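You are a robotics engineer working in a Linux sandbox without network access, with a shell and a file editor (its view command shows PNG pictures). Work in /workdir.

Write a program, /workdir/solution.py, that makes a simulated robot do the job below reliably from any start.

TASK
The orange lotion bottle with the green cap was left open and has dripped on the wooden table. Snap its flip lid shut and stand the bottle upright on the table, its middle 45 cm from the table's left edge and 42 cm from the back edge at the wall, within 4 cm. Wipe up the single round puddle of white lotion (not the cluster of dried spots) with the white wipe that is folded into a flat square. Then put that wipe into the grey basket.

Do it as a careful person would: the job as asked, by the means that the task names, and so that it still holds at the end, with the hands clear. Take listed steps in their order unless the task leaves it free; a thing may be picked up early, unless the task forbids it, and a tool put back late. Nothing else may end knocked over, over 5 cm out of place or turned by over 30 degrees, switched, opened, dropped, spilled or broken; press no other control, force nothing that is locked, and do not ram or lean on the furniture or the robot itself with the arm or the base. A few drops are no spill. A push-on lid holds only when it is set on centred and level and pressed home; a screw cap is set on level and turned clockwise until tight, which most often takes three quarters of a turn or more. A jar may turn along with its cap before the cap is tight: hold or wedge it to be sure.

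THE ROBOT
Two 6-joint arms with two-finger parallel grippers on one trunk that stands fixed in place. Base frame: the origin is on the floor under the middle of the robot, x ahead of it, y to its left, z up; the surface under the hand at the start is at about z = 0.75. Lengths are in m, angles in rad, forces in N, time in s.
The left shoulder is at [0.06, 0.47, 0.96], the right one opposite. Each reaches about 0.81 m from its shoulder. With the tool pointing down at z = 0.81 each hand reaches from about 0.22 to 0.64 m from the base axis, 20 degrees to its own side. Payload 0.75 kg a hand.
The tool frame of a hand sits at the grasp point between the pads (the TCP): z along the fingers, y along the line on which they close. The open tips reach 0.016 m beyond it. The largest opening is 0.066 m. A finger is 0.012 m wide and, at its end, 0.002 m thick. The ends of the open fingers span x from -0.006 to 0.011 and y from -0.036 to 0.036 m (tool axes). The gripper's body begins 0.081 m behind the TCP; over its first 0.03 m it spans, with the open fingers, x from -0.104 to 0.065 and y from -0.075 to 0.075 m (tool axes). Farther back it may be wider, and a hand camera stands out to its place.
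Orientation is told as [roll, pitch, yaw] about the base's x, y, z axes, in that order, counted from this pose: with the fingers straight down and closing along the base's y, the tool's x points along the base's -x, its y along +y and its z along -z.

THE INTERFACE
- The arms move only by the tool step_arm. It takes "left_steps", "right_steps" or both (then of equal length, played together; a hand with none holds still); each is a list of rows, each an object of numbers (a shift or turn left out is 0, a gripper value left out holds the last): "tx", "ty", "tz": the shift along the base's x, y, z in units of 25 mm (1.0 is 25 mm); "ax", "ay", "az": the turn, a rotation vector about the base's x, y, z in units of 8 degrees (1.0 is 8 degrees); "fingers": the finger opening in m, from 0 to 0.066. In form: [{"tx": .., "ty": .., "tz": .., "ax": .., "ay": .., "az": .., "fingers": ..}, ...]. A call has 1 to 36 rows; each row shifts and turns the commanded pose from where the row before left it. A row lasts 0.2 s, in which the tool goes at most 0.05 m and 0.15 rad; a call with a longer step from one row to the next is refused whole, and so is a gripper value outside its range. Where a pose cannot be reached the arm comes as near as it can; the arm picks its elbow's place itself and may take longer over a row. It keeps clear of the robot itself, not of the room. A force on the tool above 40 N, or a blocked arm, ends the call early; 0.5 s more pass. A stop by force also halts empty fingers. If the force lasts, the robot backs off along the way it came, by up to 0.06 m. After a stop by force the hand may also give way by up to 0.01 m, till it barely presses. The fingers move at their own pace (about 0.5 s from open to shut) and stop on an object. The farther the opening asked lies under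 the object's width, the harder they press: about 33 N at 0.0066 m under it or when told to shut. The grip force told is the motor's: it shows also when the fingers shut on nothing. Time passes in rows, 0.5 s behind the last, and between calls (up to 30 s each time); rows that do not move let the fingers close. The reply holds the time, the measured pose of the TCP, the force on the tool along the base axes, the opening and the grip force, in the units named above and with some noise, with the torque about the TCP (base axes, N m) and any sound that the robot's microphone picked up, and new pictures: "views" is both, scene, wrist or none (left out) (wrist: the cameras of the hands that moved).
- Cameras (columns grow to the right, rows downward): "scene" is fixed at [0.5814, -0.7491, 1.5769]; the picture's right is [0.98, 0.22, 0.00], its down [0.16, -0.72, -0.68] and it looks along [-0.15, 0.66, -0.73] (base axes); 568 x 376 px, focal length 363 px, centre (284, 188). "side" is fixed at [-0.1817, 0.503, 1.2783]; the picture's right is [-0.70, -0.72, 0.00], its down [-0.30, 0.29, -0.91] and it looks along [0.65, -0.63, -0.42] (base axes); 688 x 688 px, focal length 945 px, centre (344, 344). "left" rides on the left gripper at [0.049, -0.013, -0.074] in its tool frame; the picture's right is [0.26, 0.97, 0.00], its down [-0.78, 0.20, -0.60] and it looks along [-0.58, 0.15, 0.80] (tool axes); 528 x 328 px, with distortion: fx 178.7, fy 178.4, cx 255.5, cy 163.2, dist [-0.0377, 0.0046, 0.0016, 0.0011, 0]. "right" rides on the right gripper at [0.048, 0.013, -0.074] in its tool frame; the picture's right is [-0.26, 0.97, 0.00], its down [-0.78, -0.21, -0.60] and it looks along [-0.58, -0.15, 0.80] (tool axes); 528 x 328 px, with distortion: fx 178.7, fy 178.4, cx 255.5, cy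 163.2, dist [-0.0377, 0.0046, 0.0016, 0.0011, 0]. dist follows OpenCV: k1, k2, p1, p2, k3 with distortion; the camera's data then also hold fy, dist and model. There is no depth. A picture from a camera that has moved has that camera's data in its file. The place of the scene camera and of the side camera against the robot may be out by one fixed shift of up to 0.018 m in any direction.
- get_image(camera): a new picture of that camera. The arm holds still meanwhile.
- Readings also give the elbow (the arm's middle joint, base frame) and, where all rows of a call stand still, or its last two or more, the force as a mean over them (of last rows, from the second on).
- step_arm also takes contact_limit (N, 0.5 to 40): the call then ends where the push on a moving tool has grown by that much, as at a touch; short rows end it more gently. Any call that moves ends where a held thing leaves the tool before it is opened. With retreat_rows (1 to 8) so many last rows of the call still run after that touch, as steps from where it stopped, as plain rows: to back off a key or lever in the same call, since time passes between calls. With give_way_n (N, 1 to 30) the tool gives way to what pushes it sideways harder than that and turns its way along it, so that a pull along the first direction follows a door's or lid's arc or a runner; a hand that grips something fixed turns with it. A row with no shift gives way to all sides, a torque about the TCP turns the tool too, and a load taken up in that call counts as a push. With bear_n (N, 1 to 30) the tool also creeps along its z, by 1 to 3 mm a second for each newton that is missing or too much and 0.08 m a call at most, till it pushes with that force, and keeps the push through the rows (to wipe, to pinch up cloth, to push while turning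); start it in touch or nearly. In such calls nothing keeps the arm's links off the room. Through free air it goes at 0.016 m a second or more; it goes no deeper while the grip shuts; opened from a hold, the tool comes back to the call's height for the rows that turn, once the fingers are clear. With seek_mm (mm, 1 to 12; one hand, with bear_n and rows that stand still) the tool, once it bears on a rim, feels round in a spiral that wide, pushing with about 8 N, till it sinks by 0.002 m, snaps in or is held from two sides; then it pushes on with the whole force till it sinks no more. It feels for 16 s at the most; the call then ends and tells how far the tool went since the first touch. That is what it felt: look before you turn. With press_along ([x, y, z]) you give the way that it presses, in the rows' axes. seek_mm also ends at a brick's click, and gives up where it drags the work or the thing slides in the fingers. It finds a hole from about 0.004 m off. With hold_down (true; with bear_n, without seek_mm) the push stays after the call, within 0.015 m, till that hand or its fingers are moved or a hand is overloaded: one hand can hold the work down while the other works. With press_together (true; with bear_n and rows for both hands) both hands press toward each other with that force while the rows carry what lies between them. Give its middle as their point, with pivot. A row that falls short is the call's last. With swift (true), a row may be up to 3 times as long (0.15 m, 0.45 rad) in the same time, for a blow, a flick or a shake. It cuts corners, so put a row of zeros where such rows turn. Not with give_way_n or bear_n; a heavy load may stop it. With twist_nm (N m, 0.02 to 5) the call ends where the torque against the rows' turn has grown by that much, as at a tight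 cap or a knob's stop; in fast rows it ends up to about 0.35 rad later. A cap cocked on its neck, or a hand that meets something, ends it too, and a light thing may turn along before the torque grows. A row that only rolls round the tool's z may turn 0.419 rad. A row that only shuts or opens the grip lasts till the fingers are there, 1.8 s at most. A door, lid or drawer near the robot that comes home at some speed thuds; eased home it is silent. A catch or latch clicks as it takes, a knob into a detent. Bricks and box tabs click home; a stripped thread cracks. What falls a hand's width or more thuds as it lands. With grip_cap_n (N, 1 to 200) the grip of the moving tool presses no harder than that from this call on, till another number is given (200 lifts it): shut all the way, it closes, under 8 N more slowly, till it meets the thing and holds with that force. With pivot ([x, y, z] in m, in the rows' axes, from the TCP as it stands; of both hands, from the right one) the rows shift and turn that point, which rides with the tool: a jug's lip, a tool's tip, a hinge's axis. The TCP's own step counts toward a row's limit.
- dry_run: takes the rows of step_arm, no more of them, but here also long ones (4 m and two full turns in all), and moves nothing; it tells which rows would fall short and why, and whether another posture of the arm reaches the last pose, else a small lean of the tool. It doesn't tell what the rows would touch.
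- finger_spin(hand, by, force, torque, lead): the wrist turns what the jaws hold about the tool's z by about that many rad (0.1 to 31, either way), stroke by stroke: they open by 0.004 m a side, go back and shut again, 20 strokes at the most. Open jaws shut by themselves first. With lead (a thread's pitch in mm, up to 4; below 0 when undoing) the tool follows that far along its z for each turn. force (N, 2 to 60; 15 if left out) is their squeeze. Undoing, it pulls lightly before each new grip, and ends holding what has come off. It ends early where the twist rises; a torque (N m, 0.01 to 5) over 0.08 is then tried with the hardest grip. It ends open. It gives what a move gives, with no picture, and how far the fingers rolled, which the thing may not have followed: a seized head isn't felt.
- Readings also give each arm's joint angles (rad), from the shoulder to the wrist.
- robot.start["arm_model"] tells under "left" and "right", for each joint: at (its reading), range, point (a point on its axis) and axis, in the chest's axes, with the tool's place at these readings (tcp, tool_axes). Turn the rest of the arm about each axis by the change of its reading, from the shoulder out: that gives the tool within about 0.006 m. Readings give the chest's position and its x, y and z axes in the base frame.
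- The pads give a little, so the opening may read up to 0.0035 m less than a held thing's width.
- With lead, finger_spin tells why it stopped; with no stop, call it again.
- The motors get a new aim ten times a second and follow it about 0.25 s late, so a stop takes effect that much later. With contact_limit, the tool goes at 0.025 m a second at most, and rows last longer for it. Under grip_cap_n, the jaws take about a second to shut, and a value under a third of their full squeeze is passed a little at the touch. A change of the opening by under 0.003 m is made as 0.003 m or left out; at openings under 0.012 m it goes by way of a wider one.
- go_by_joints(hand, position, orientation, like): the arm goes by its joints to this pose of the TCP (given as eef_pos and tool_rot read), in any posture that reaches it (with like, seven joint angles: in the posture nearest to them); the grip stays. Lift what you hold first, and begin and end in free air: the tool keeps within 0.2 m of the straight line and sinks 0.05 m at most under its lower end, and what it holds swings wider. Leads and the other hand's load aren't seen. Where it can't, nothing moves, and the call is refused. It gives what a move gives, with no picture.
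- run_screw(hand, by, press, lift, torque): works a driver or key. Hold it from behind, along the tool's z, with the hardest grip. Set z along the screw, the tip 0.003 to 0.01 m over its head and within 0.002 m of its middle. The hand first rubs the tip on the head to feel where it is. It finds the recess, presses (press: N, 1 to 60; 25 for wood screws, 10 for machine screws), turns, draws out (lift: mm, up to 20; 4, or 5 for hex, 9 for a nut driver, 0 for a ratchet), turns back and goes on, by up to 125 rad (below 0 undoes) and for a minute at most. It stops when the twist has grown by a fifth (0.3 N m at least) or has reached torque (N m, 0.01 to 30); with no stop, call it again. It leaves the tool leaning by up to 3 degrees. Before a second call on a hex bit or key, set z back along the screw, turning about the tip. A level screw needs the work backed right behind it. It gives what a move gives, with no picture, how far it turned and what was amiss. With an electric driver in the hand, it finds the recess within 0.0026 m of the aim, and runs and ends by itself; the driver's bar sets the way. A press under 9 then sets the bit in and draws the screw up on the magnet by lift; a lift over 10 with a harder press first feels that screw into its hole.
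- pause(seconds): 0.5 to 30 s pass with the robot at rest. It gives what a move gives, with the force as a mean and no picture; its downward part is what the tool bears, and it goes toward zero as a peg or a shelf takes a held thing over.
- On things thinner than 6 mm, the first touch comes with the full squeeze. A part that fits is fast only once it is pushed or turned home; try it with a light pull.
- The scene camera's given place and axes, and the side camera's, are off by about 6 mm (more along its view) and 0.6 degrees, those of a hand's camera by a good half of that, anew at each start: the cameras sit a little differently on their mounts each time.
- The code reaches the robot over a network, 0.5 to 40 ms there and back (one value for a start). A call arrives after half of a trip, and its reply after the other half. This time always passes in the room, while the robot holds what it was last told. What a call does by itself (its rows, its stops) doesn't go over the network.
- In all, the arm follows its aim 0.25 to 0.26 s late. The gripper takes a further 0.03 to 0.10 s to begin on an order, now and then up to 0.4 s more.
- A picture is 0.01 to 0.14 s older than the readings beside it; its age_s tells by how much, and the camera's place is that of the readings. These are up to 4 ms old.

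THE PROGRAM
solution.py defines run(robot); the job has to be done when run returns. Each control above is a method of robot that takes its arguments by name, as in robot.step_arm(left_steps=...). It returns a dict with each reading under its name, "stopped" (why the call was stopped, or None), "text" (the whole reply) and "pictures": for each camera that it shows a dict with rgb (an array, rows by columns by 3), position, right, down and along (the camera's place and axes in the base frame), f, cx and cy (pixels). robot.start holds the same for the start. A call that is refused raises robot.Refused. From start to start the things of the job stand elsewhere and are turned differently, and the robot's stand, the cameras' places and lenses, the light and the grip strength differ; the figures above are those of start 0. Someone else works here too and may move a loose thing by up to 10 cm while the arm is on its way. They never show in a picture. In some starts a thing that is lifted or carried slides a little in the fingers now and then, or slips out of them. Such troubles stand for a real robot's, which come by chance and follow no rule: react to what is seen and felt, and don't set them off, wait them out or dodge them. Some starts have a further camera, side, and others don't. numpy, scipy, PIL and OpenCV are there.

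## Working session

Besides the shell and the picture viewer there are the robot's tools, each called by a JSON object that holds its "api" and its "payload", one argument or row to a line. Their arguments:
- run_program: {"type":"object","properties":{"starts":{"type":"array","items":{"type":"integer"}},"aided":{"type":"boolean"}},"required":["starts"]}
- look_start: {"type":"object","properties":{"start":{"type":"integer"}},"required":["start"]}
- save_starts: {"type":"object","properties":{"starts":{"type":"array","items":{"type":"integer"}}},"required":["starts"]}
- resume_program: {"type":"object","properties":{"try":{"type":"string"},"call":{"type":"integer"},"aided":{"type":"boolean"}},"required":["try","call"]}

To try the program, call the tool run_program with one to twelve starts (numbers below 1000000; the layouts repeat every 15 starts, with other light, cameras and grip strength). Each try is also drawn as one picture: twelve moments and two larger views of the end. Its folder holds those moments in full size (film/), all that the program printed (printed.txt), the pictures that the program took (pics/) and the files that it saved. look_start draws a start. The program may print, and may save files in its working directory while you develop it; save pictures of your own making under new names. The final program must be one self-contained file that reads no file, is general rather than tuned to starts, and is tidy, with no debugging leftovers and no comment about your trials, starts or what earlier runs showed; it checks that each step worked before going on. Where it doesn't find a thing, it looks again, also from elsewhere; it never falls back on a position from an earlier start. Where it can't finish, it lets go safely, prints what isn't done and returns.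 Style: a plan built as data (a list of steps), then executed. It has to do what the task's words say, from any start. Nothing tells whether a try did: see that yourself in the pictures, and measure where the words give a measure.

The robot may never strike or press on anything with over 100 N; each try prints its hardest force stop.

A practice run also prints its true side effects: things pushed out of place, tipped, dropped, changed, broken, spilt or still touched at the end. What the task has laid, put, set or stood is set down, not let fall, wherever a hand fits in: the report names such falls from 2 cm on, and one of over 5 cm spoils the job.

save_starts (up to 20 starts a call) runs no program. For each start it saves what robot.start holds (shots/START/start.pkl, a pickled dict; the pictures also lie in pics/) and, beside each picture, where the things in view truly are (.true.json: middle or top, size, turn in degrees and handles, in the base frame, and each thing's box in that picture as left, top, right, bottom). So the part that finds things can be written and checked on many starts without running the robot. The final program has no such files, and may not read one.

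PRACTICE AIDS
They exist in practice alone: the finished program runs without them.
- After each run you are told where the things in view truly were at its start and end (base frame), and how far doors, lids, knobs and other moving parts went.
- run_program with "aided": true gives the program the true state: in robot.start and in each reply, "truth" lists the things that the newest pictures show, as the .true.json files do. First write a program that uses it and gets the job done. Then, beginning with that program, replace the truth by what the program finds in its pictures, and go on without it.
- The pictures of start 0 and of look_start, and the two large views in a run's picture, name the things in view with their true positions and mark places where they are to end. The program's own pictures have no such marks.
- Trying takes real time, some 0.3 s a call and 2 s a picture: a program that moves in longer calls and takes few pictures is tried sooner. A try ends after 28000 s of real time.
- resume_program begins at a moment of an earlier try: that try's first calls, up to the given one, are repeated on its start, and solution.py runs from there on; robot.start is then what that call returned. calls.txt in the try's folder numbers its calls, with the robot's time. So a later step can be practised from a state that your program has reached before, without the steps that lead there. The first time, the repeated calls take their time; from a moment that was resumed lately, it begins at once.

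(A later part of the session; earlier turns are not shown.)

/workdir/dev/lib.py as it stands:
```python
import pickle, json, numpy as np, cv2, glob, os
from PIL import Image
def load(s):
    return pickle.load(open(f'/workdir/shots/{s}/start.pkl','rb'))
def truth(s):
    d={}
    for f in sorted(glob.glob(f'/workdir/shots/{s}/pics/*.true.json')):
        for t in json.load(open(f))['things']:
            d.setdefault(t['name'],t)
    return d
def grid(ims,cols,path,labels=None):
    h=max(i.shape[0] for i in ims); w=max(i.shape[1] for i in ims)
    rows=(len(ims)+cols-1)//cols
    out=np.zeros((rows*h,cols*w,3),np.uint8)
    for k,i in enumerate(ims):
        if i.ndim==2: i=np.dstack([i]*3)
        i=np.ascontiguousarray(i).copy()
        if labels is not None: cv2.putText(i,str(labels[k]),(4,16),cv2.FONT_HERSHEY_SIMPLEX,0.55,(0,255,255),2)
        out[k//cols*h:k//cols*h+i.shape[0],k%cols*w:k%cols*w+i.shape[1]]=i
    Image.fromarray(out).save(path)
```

View /workdir/view/a.png

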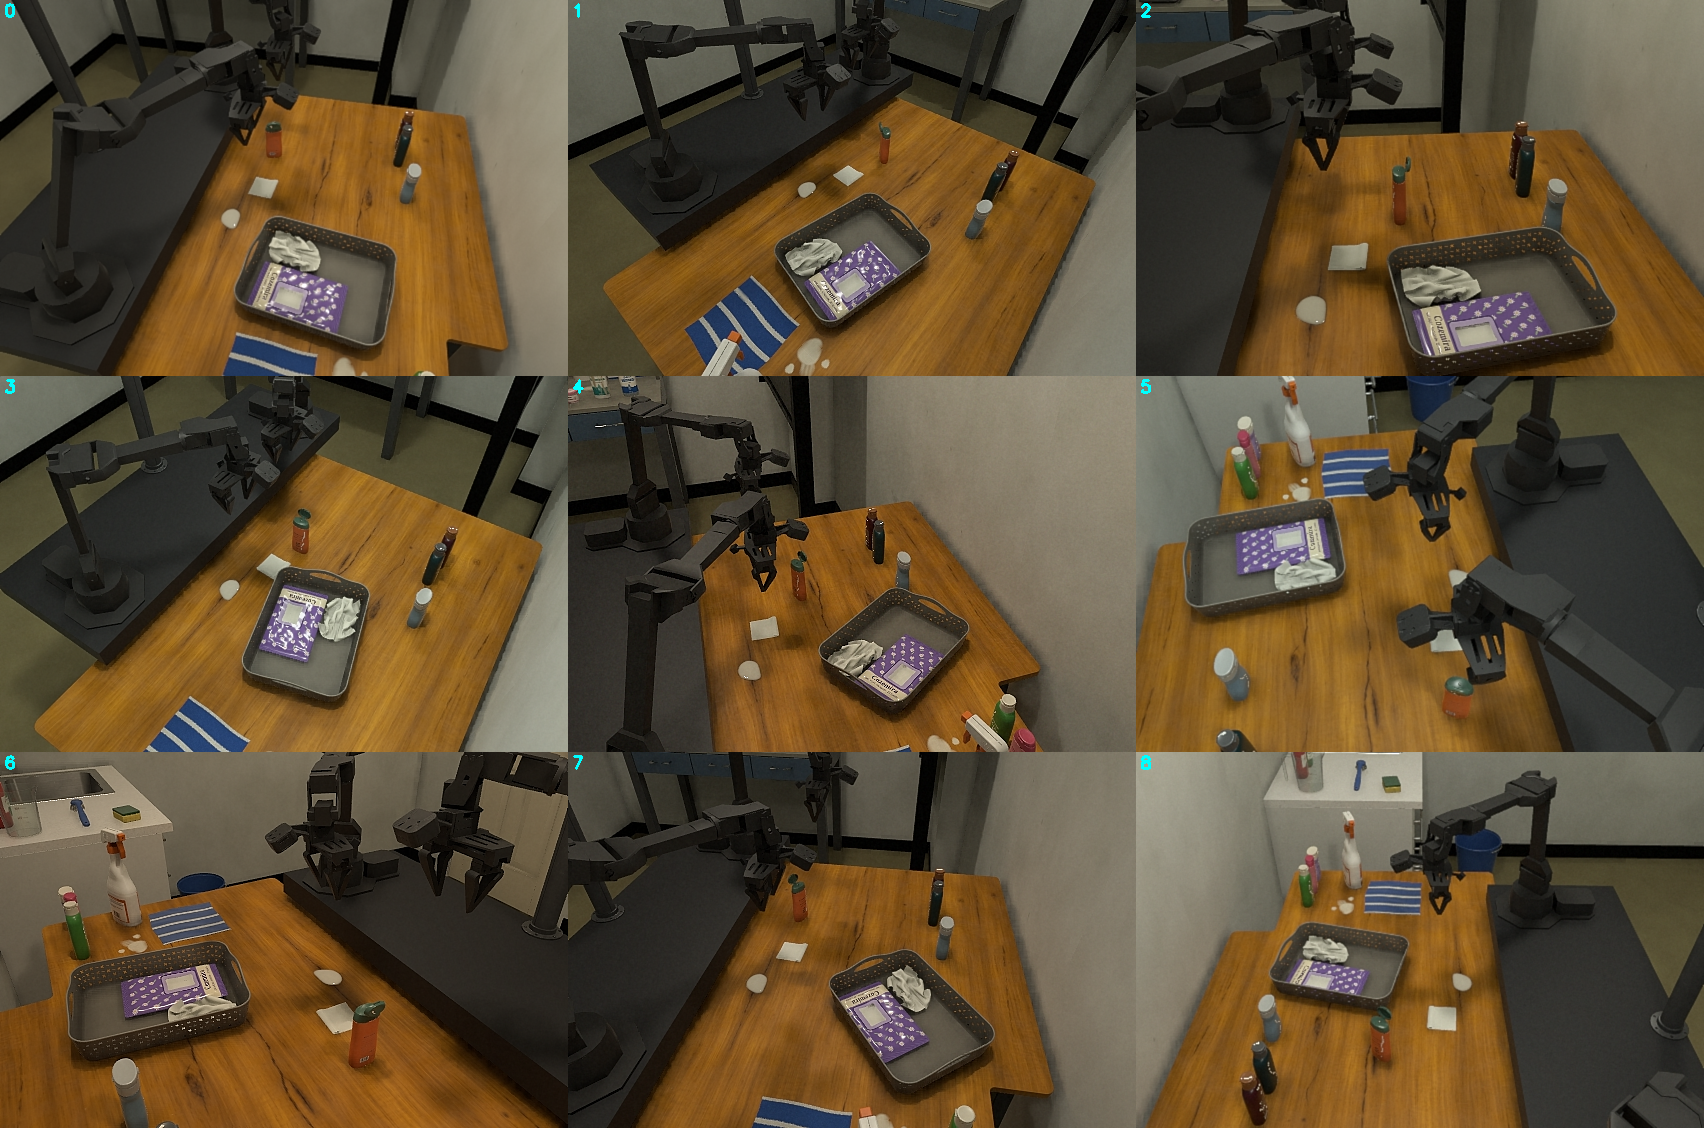

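View /workdir/view/b.png

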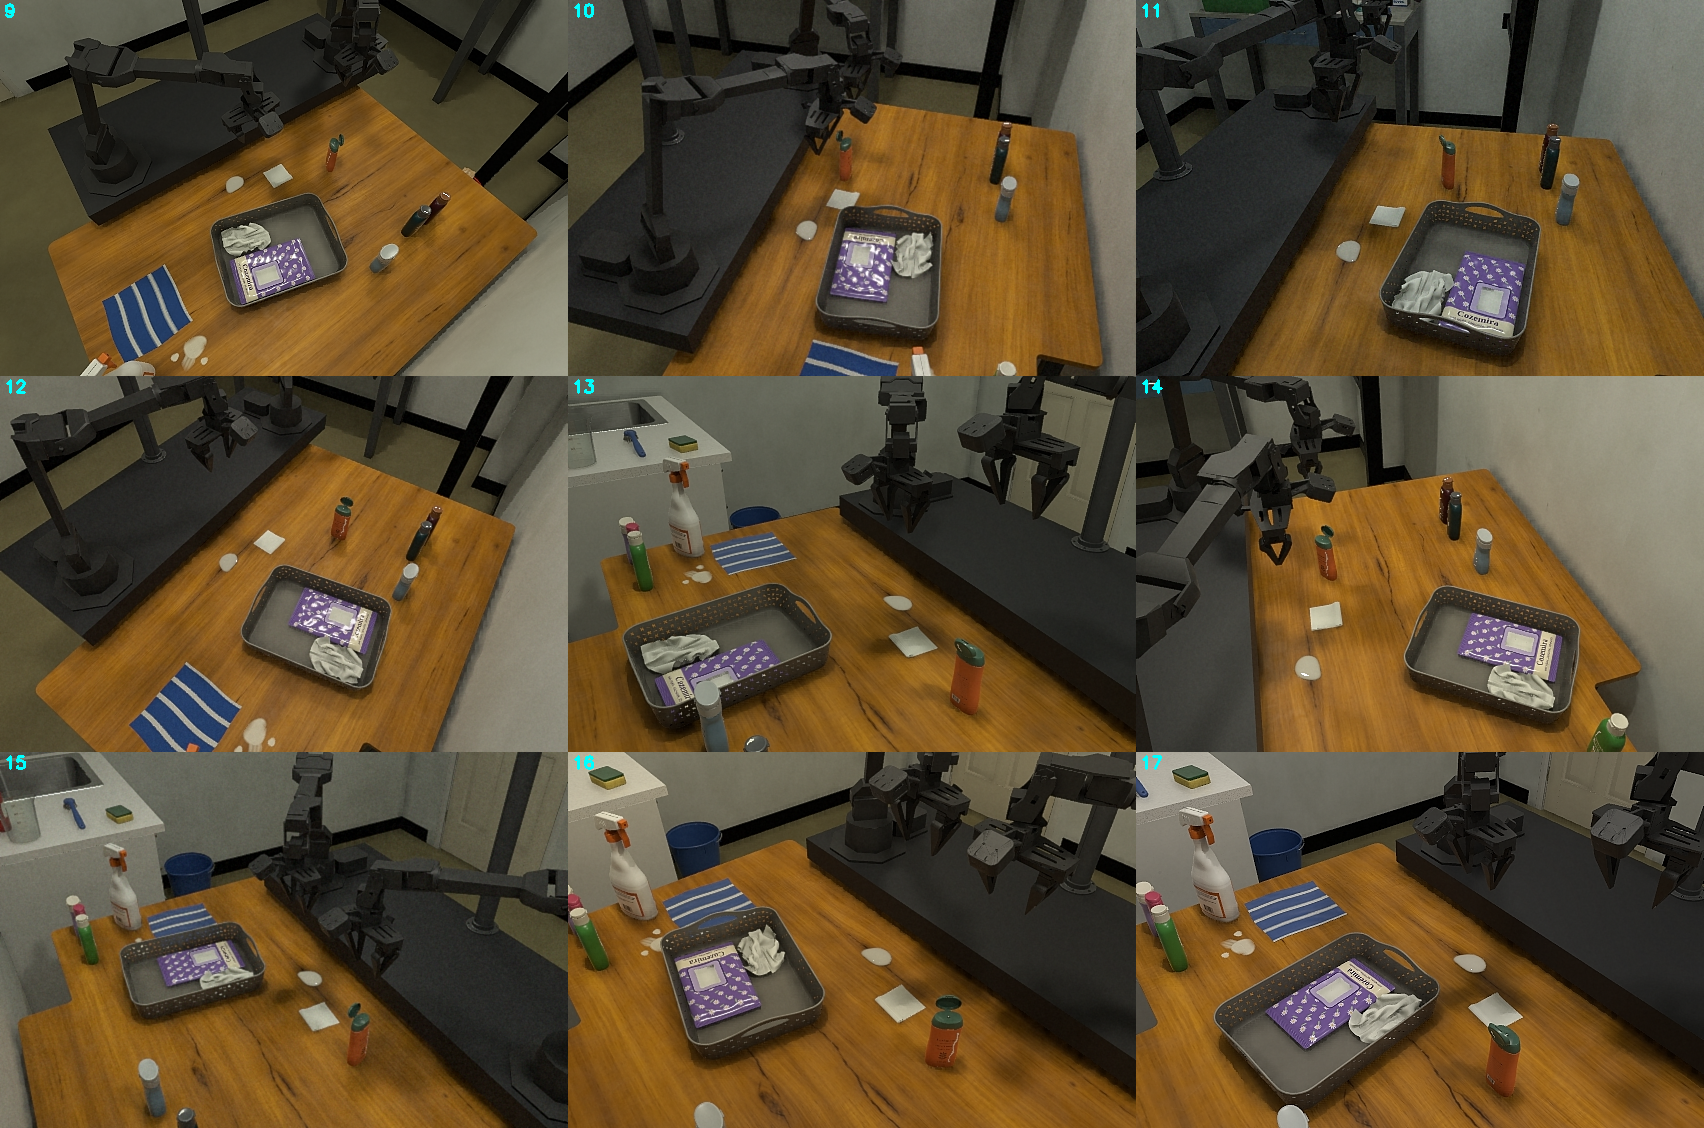

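```bash
cd /workdir/dev; python3 -c "
from lib import *
for s in range(20):
    p=load(s)['pictures']['side']; print(s,p['position'],p['along'],p['f'],p['rgb'].shape)
grid([cv2.resize(load(s)['pictures']['side']['rgb'],(480,480),interpolation=cv2.INTER_AREA) for s in range(12)],4,'../view/a.png',list(range(12)))
grid([load(s)['pictures'][c]['rgb'] for s in range(6) for c in ('left','right')],3,'../view/b.png',[f'{s}{c}' for s in range(6) for c in 'LR'])
"
```

```text
0 [-0.1817  0.503   1.2783] [ 0.6524 -0.6328 -0.4169] 945.1 (688, 688, 3)
1 [0.8479 0.5379 1.2734] [-0.5154 -0.7663 -0.3835] 595.8 (688, 688, 3)
2 [0.4122 0.7449 1.0882] [-0.0284 -0.9882 -0.1508] 759.2 (688, 688, 3)
3 [0.8711 0.4763 1.2452] [-0.5546 -0.7515 -0.3571] 598.6 (688, 688, 3)
4 [0.2465 0.7636 1.2376] [ 0.1438 -0.937  -0.3184] 827.2 (688, 688, 3)
5 [ 0.3304 -1.0522  1.3106] [ 0.2387  0.8903 -0.3878] 559.4 (688, 688, 3)
6 [ 0.4253 -0.9729  1.3134] [ 0.1128  0.9112 -0.3962] 608.1 (688, 688, 3)
7 [0.1363 0.8246 1.1984] [ 0.2159 -0.9319 -0.2913] 888.6 (688, 688, 3)
8 [ 0.4985 -0.9521  1.1746] [-0.1141  0.9616 -0.2498] 911.7 (688, 688, 3)
9 [ 0.5613 -0.9449  1.1971] [-0.2244  0.9387 -0.2619] 945.1 (688, 688, 3)
10 [0.5848 0.6302 1.1383] [-0.3508 -0.9071 -0.2328] 638.2 (688, 688, 3)
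11 [ 0.0906 -1.2304  1.2282] [ 0.3314  0.9175 -0.22  ] 945.1 (688, 688, 3)
12 [ 0.6815 -1.251   1.1972] [-0.148   0.9638 -0.2219] 915.4 (688, 688, 3)
13 [ 0.6033 -0.857   1.2668] [-0.0884  0.9238 -0.3725] 608.1 (688, 688, 3)
14 [ 0.7565 -1.0037  1.2028] [-0.1889  0.9281 -0.3209] 697.1 (688, 688, 3)
15 [-0.1522  0.5358  1.1732] [ 0.6385 -0.7162 -0.2817] 945.1 (688, 688, 3)
16 [0.3524 0.7042 1.1019] [-0.0297 -0.9826 -0.1833] 786.0 (688, 688, 3)
17 [ 0.569  -0.9306  1.2436] [-0.0803  0.9306 -0.3572] 688.8 (688, 688, 3)
18 [ 0.6527 -0.9685  1.2014] [-0.2119  0.9134 -0.3477] 873.2 (688, 688, 3)
19 [0.6613 0.7922 1.2889] [-0.208  -0.9109 -0.3564] 718.6 (688, 688, 3)
```

View /workdir/view/a.png

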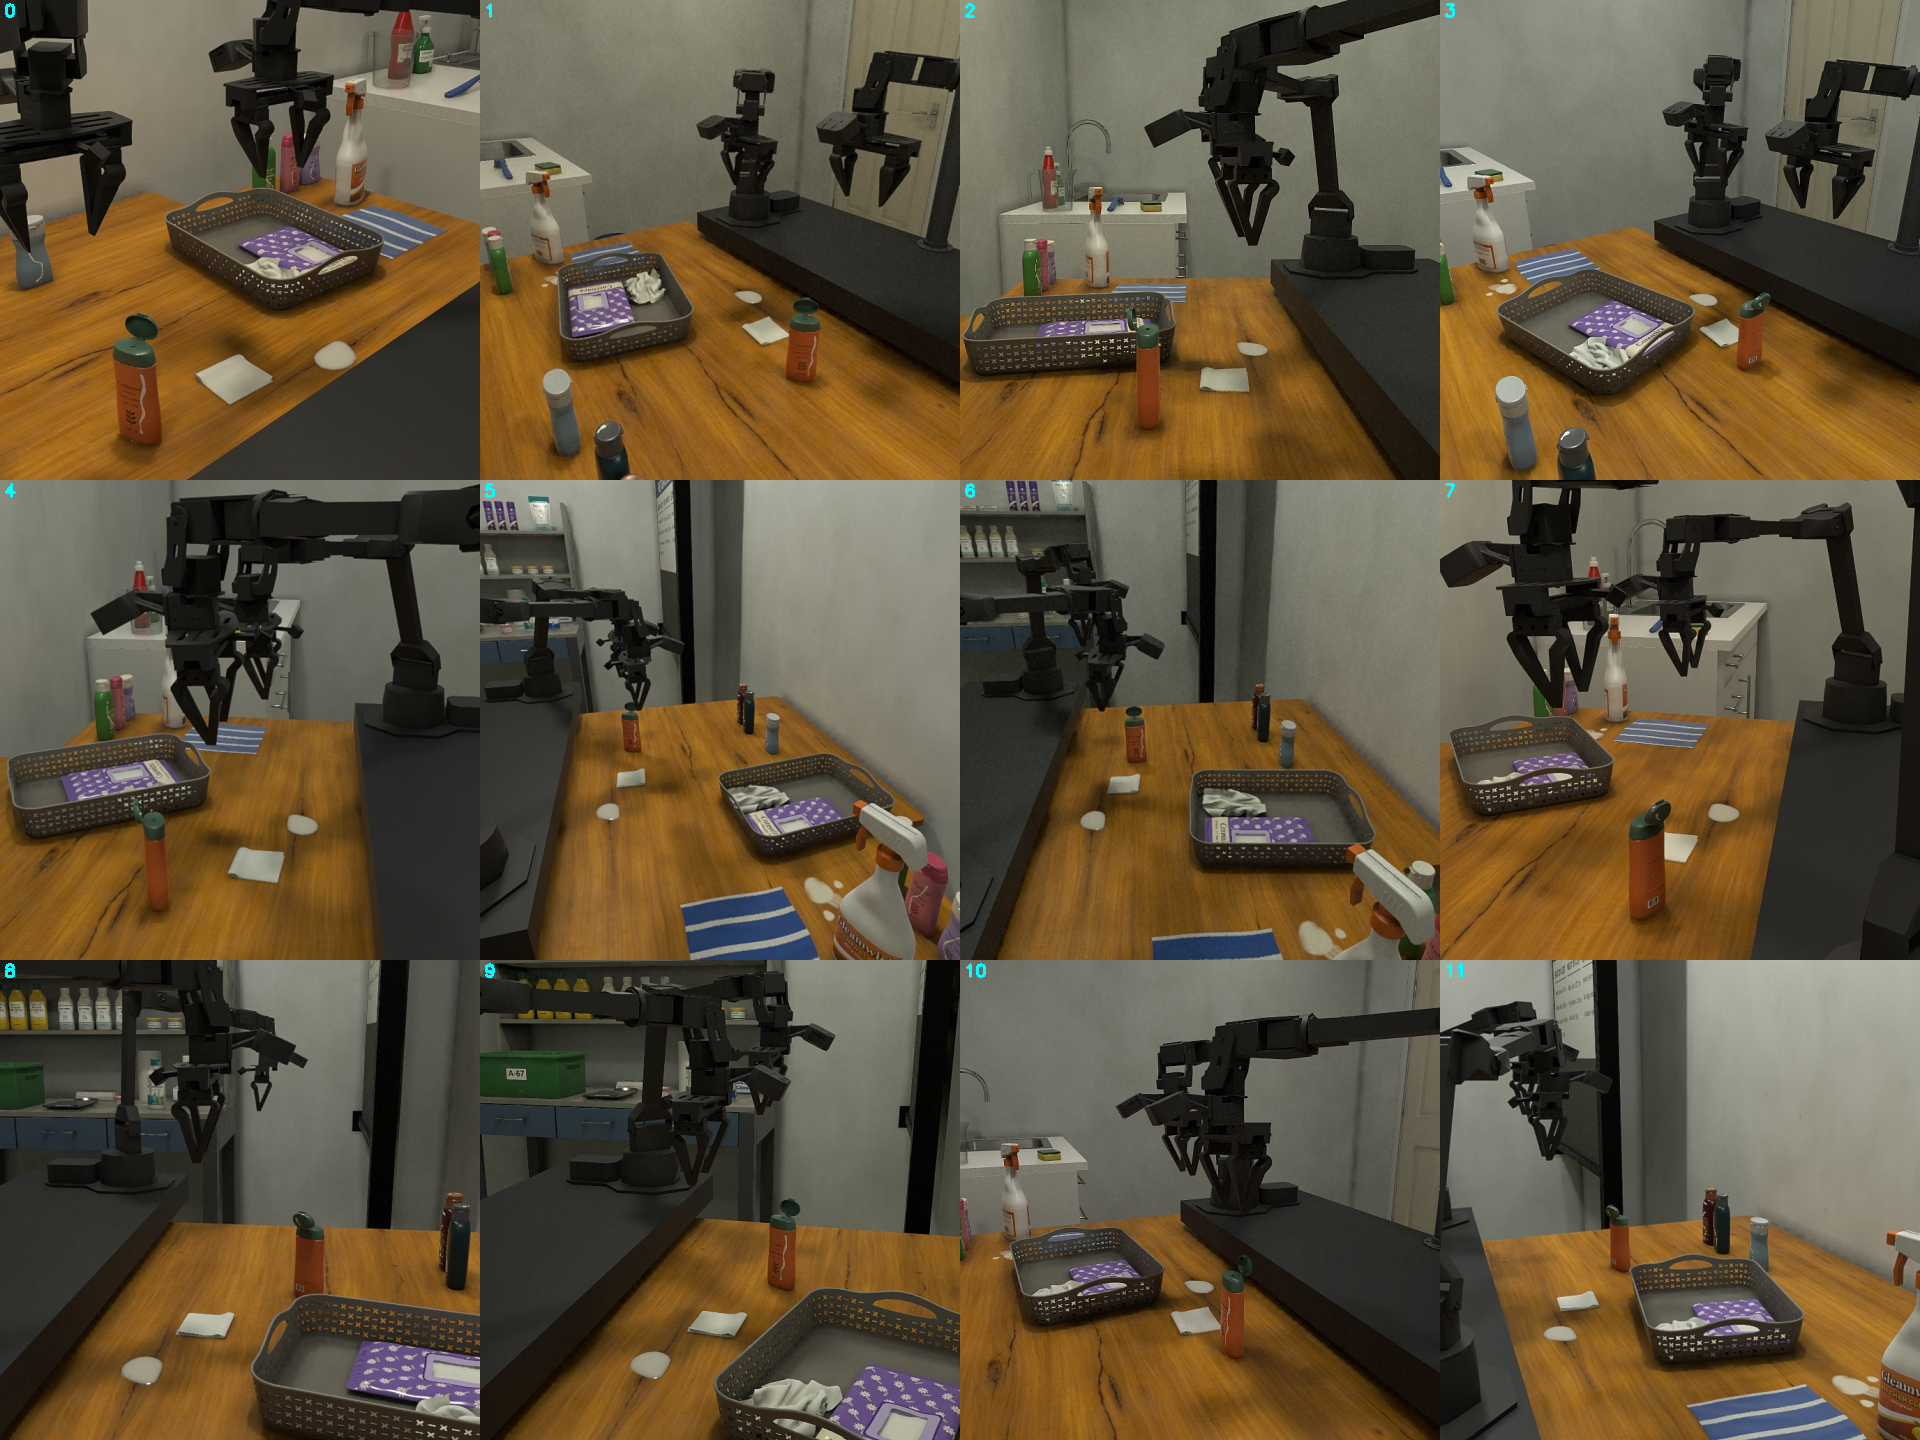

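View /workdir/view/b.png

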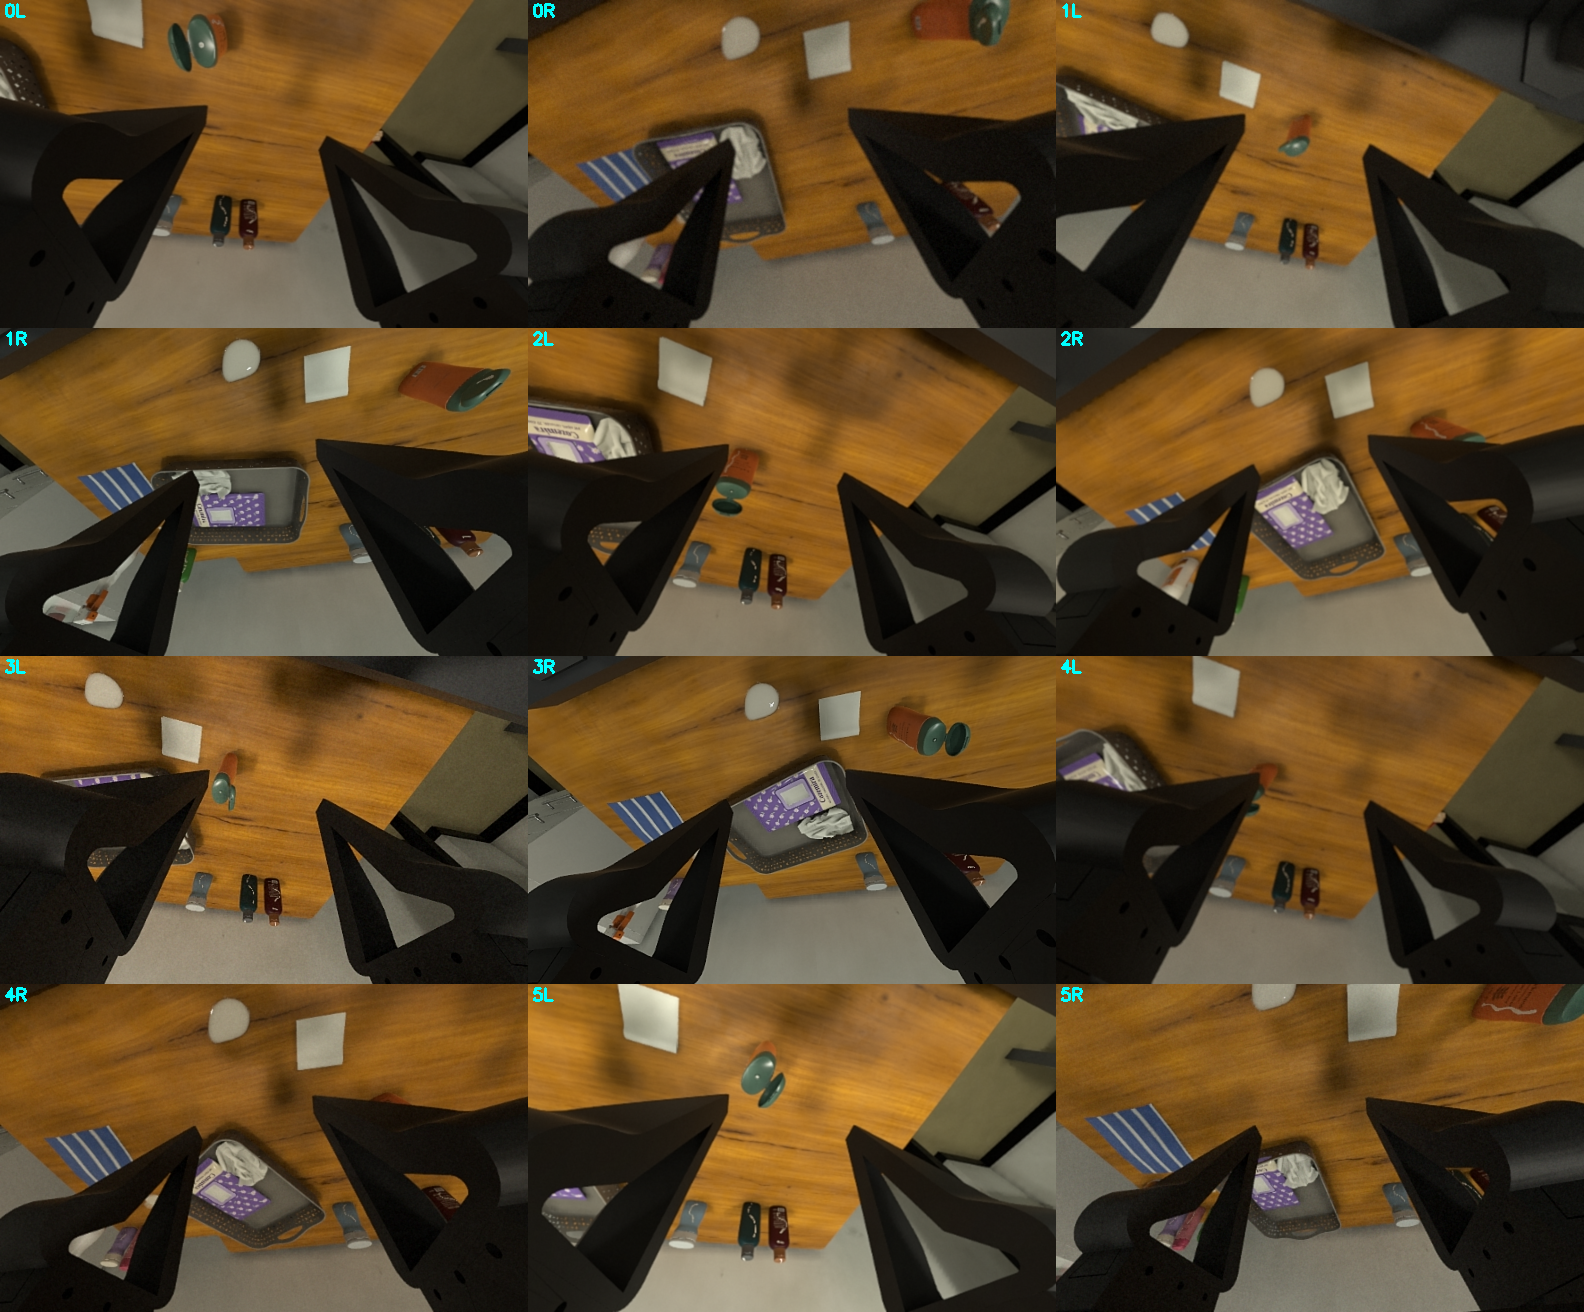

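```bash
cd /workdir; cat > dev/head.py <<'EOF'
import numpy as np, cv2, pickle, time
from scipy.spatial.transform import Rotation as Rot
DOWN=np.diag([-1.,1.,-1.])
def rpy2R(r): return Rot.from_euler('xyz',r).as_matrix()@DOWN
def Rz(a): return Rot.from_rotvec([0,0,a]).as_matrix()
def Ry(a): return Rot.from_rotvec([0,a,0]).as_matrix()
def Rx(a): return Rot.from_rotvec([a,0,0]).as_matrix()
np.set_printoptions(precision=4,suppress=True,linewidth=200)
class X:
    def __init__(s,robot):
        s.r=robot; s.last=robot.start; s.log=[robot.start]; s.truth={}
        s.upd(robot.start)
        s.cmd={h:[s.pos(h),s.rot(h)] for h in('left','right')}
    def upd(s,rep):
        if 'left_eef_pos' in rep: s.last=rep
        for t in (rep.get('truth') or []): s.truth[t['name']]=t
    def pos(s,h): return np.array(s.last[h+'_eef_pos'],float)
    def rot(s,h): return rpy2R(s.last[h+'_tool_rot'])
    def rows(s,h,p,R=None,v=0.03,w=0.12,fingers=None,settle=0):
        p0,R0=s.cmd[h]
        if R is None: R=R0
        d=np.array(p)-p0; rv=Rot.from_matrix(R@R0.T).as_rotvec()
        n=int(max(1,np.ceil(np.linalg.norm(d)/v),np.ceil(np.linalg.norm(rv)/w)))
        a=rv/n/np.radians(8); t=d/n/0.025
        row=dict(tx=t[0],ty=t[1],tz=t[2],ax=a[0],ay=a[1],az=a[2])
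        row={k:float(x) for k,x in row.items()}
        if fingers is not None: row['fingers']=float(fingers)
        s.cmd[h]=[np.array(p,float),R]
        return [dict(row) for _ in range(n)]+[{'tx':0.0} for _ in range(settle)]
    def call(s,h,rows,tag='',**kw):
        for i in range(0,len(rows),36):
            k=dict(kw)
            if i+36<len(rows): k.pop('views',None)
            rep=s.r.step_arm(**{h+'_steps':rows[i:i+36]},**k); s.upd(rep); rep['tag']=tag; rep['cmd']={a:[b[0].copy(),b[1].copy()] for a,b in s.cmd.items()}; s.log.append(rep)
            if rep['stopped']: break
        e=Rot.from_matrix(s.rot(h)@s.cmd[h][1].T).as_rotvec()
        print(f"{len(s.log)-1} {tag} {h} t={rep['time_s']:.1f} cmd",s.cmd[h][0],'err',(s.pos(h)-s.cmd[h][0])*1000,'rot',np.degrees(e).round(1),'F',rep[h+'_ft_force'],'w',rep[h+'_gripper_width'],rep[h+'_grip_force'],'stop',rep['stopped'],{k:v for k,v in rep.items() if 'sound' in k or 'hear' in k})
        return rep
    def move(s,h,p,R=None,v=0.03,w=0.12,fingers=None,settle=0,tag='',**kw):
        return s.call(h,s.rows(h,p,R,v,w,fingers,settle),tag,**kw)
    def grip(s,h,w,n=1,**kw):
        return s.call(h,[{'fingers':float(w)}]*n,'grip',**kw)
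    def pic(s,c,tag=''):
        rep=s.r.get_image(camera=c); s.upd(rep); rep['tag']=tag; s.log.append(rep); return rep
    def save(s,name='log.pkl'):
        pickle.dump([dict(r) for r in s.log],open(name,'wb'))
EOF
cat > dev/e1.py <<'EOF'
def run(robot):
    x=X(robot)
    print(robot.start.keys()); print(dir(robot))
    b=np.array(x.truth['hand lotion bottle']['centre'])
    r=x.move('right',[0.35,-0.25,1.03],DOWN,views='wrist')
    print(r['text']); print(r.keys())
    r=x.move('left',[b[0]-0.03,b[1],0.98],DOWN,views='wrist')
    r=x.call('left',[{'tx':0.0}]*3,views='wrist')
    print(r['text'])
    for d in ([0.05,0,0],[0.05,0.05,0],[-0.05,0.05,0],[0,0,0],[0,0,-0.04]):
        x.move('left',np.array([b[0]-0.03,b[1],0.98])+d,DOWN,views='wrist',settle=1)
    for k in range(8):
        x.move('left',x.cmd['left'][0]+[0.001,0,0])
    for k in range(8):
        x.move('left',x.cmd['left'][0]+[0,0.001,0])
    for k in range(8):
        x.move('left',x.cmd['left'][0]+[0,0,0.001])
    x.move('left',[0.33,0.30,0.95],fingers=0.0,views='wrist')
    x.move('left',[0.33,0.30,0.80],views='both')
    for k in range(14):
        x.move('left',x.cmd['left'][0]+[0,0,-0.004])
    r=x.pic('side'); print(r['text']); print(r.keys())
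    x.pic('left')
    x.move('left',[0.33,0.30,0.95],fingers=0.066,views='wrist')
    x.save()
EOF
cat dev/head.py dev/e1.py > solution.py
```

```text
(no output)
```

{"api": "run_program", "payload": {
  "starts": [0],
  "aided": true
}}

```text
start 0: the program ran to its end; ended at 42 s after 51 calls; force stops 2, the hardest at 52 N; side effects: none; picture: runs/002_start0/film.png
truly, at the start (base frame, m): hand lotion flip lid middle [0.344, 0.146, 0.891], turned to 100.0 degrees (shut 0.0, open 150.0); hand lotion bottle middle [0.337, 0.165, 0.809], turned -161.0 degrees; wooden table top [0.498, -0.08, 0.75], turned -90.0 degrees; folded wet wipe middle [0.339, 0.012, 0.752], its own corners [[0.306, 0.05, 0.75], [0.305, 0.05, 0.75], [0.306, 0.049, 0.751], [0.307, 0.05, 0.751]], 27% lying open; plastic basket middle [0.557, -0.286, 0.788], turned -96.0 degrees; hand lotion cap middle [0.337, 0.165, 0.868], turned -161.0 degrees; crumpled wet wipe middle [0.486, -0.21, 0.762], its own corners [[0.425, -0.165, 0.779], [0.448, -0.244, 0.753], [0.516, -0.268, 0.771], [0.516, -0.17, 0.753]], 53% lying open; fresh wet wipe middle [0.519, -0.33, 0.76], its own corners [[0.446, -0.303, 0.76], [0.442, -0.34, 0.76], [0.591, -0.356, 0.76], [0.595, -0.319, 0.76]], 66% lying open; pack of wet wipes middle [0.519, -0.331, 0.759]; elbow rub flip lid middle [0.751, 0.221, 0.893], turned to -0.0 degrees (shut 0.0, open 150.0); elbow rub cap middle [0.751, 0.221, 0.88], turned -94.0 degrees; night lotion flip lid middle [0.755, 0.299, 0.893], turned to -0.0 degrees (shut 0.0, open 150.0); night lotion cap middle [0.755, 0.3, 0.88], turned -86.0 degrees
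truly, at the end (base frame, m): hand lotion flip lid middle [0.344, 0.146, 0.891], turned to 100.0 degrees (shut 0.0, open 150.0); hand lotion bottle middle [0.337, 0.165, 0.809], turned -161.0 degrees; wooden table top [0.498, -0.08, 0.75], turned -90.0 degrees; folded wet wipe middle [0.339, 0.012, 0.752], its own corners [[0.306, 0.05, 0.75], [0.305, 0.05, 0.75], [0.306, 0.049, 0.751], [0.307, 0.05, 0.751]], 27% lying open; plastic basket middle [0.557, -0.286, 0.788], turned -96.0 degrees; hand lotion cap middle [0.337, 0.165, 0.868], turned -161.0 degrees; crumpled wet wipe middle [0.486, -0.21, 0.762], its own corners [[0.425, -0.165, 0.779], [0.448, -0.244, 0.753], [0.516, -0.268, 0.771], [0.516, -0.17, 0.753]], 53% lying open; fresh wet wipe middle [0.519, -0.33, 0.76], its own corners [[0.446, -0.303, 0.76], [0.442, -0.34, 0.76], [0.591, -0.356, 0.76], [0.595, -0.319, 0.76]], 66% lying open; pack of wet wipes middle [0.519, -0.331, 0.759]; night lotion bottle middle [0.755, 0.3, 0.815], turned -86.0 degrees; elbow rub bottle middle [0.751, 0.221, 0.815], turned -94.0 degrees; dish cloth middle [0.493, -0.542, 0.751], its own corners [[0.398, -0.443, 0.751], [0.393, -0.631, 0.751], [0.581, -0.638, 0.751], [0.587, -0.45, 0.751]], 100% lying open; night lotion cap middle [0.755, 0.3, 0.88], turned -86.0 degrees; night lotion flip lid middle [0.755, 0.299, 0.893], turned to -0.0 degrees (shut 0.0, open 150.0); elbow rub cap middle [0.751, 0.221, 0.88], turned -94.0 degrees; elbow rub flip lid middle [0.751, 0.221, 0.893], turned to -0.0 degrees (shut 0.0, open 150.0)
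truly, parts that move: hand lotion flip lid turns from 0 (shut) to 150 (open) degrees: 100 at the start, 100 to 100 on the way, 100 at the end; elbow rub flip lid turns from 0 (shut) to 150 (open) degrees: -0 at the start, -0 to -0 on the way, -0 at the end; night lotion flip lid turns from 0 (shut) to 150 (open) degrees: -0 at the start, -0 to -0 on the way, -0 at the end; foot talc flip lid turns from 0 (shut) to 150 (open) degrees: -0 at the start, -0 to -0 on the way, -0 at the end
one {}
33  left t=29.2 cmd [0.33 0.3  0.95] err [-0.1 -2.4 -0.7] rot [ 0.6  0.6 -0. ] F [11.9, -8.4, 1.6] w 0.0 22.7 stop None {}
34  left t=30.8 cmd [0.33 0.3  0.8 ] err [ 0.4 -0.2  8. ] rot [-0.4 -0.6  0.2] F [2.9, -4.1, 5.5] w 0.0 23.4 stop None {}
35  left t=31.5 cmd [0.33  0.3   0.796] err [0.6 0.  7.1] rot [-0.4 -0.6  0.2] F [3.4, -3.1, 7.1] w 0.0 23.4 stop None {}
36  left t=32.2 cmd [0.33  0.3   0.792] err [0.6 0.2 7.1] rot [-0.4 -0.6  0.2] F [4.0, -2.6, 6.5] w 0.0 23.0 stop None {}
37  left t=32.9 cmd [0.33  0.3   0.788] err [0.7 0.  6.8] rot [-0.4 -0.6  0.2] F [4.0, -2.3, 6.0] w 0.0 23.2 stop None {}
38  left t=33.6 cmd [0.33  0.3   0.784] err [ 0.9 -0.3  7. ] rot [-0.4 -0.7  0.1] F [3.2, -3.2, 6.6] w 0.0 22.7 stop None {}
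39  left t=34.4 cmd [0.33 0.3  0.78] err [ 1.  -0.3  6.5] rot [-0.3 -0.6  0.1] F [2.1, -1.3, 7.1] w 0.0 22.6 stop None {}
40  left t=35.1 cmd [0.33  0.3   0.776] err [ 1.4 -0.4  6.4] rot [-0.4 -0.7  0.1] F [4.0, -2.4, 6.2] w 0.0 23.1 stop None {}
41  left t=35.8 cmd [0.33  0.3   0.772] err [ 1.2 -0.6  6.7] rot [-0.4 -0.7  0.1] F [4.0, -3.2, 6.1] w 0.0 22.8 stop None {}
42  left t=36.5 cmd [0.33  0.3   0.768] err [ 0.7 -0.4  7. ] rot [-0.3 -0.6  0.1] F [2.6, -1.9, 5.7] w 0.0 23.0 stop None {}
43  left t=37.2 cmd [0.33  0.3   0.764] err [0.6 0.  6.5] rot [-0.4 -0.7  0.1] F [3.9, -3.6, 6.4] w 0.0 22.6 stop None {}
44  left t=37.9 cmd [0.33 0.3  0.76] err [ 0.5 -0.1  7.2] rot [-0.4 -0.6 -0. ] F [3.5, -2.4, 6.9] w 0.0 22.3 stop None {}
45  left t=38.7 cmd [0.33  0.3   0.756] err [ 0.6  0.  11.1] rot [-0.4 -0.7 -0. ] F [1.4, -0.4, 18.5] w 0.0 22.4 stop None {}
46  left t=39.4 cmd [0.33  0.3   0.752] err [ 0.7  0.  15. ] rot [-0.4 -0.8 -0. ] F [-2.7, 2.7, 32.2] w 0.0 23.1 stop None {}
47  left t=40.3 cmd [0.33  0.3   0.748] err [ 0.2  2.1 18.9] rot [-0.1 -0.5 -0.1] F [-2.5, 3.4, 1.2] w 0.0 0.0 stop stopped in row 1 (left hand): the force on the tool passed its limit at 45 N (the readings are from after the stop); the commanded pose is now the measured one {}
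48  left t=41.0 cmd [0.33  0.3   0.744] err [ 1.   1.1 23. ] rot [-0.3 -0.8 -0. ] F [-4.0, 4.8, 13.5] w 0.0 0.0 stop None {}
taken
dict_keys(['stopped', 'text', 'taken', 'truth', 'pictures', 'tag'])
51  left t=41.8 cmd [0.33 0.3  0.95] err [   2.6   15.7 -182.2] rot [ 1.6 -0.6 -1.9] F [-1.0, 0.1, -2.6] w 0.0375 1.7 stop stopped in row 2 (left hand): the force on the tool passed its limit at 52 N (the readings are from after the stop); the commanded pose is now the measured one {}
```

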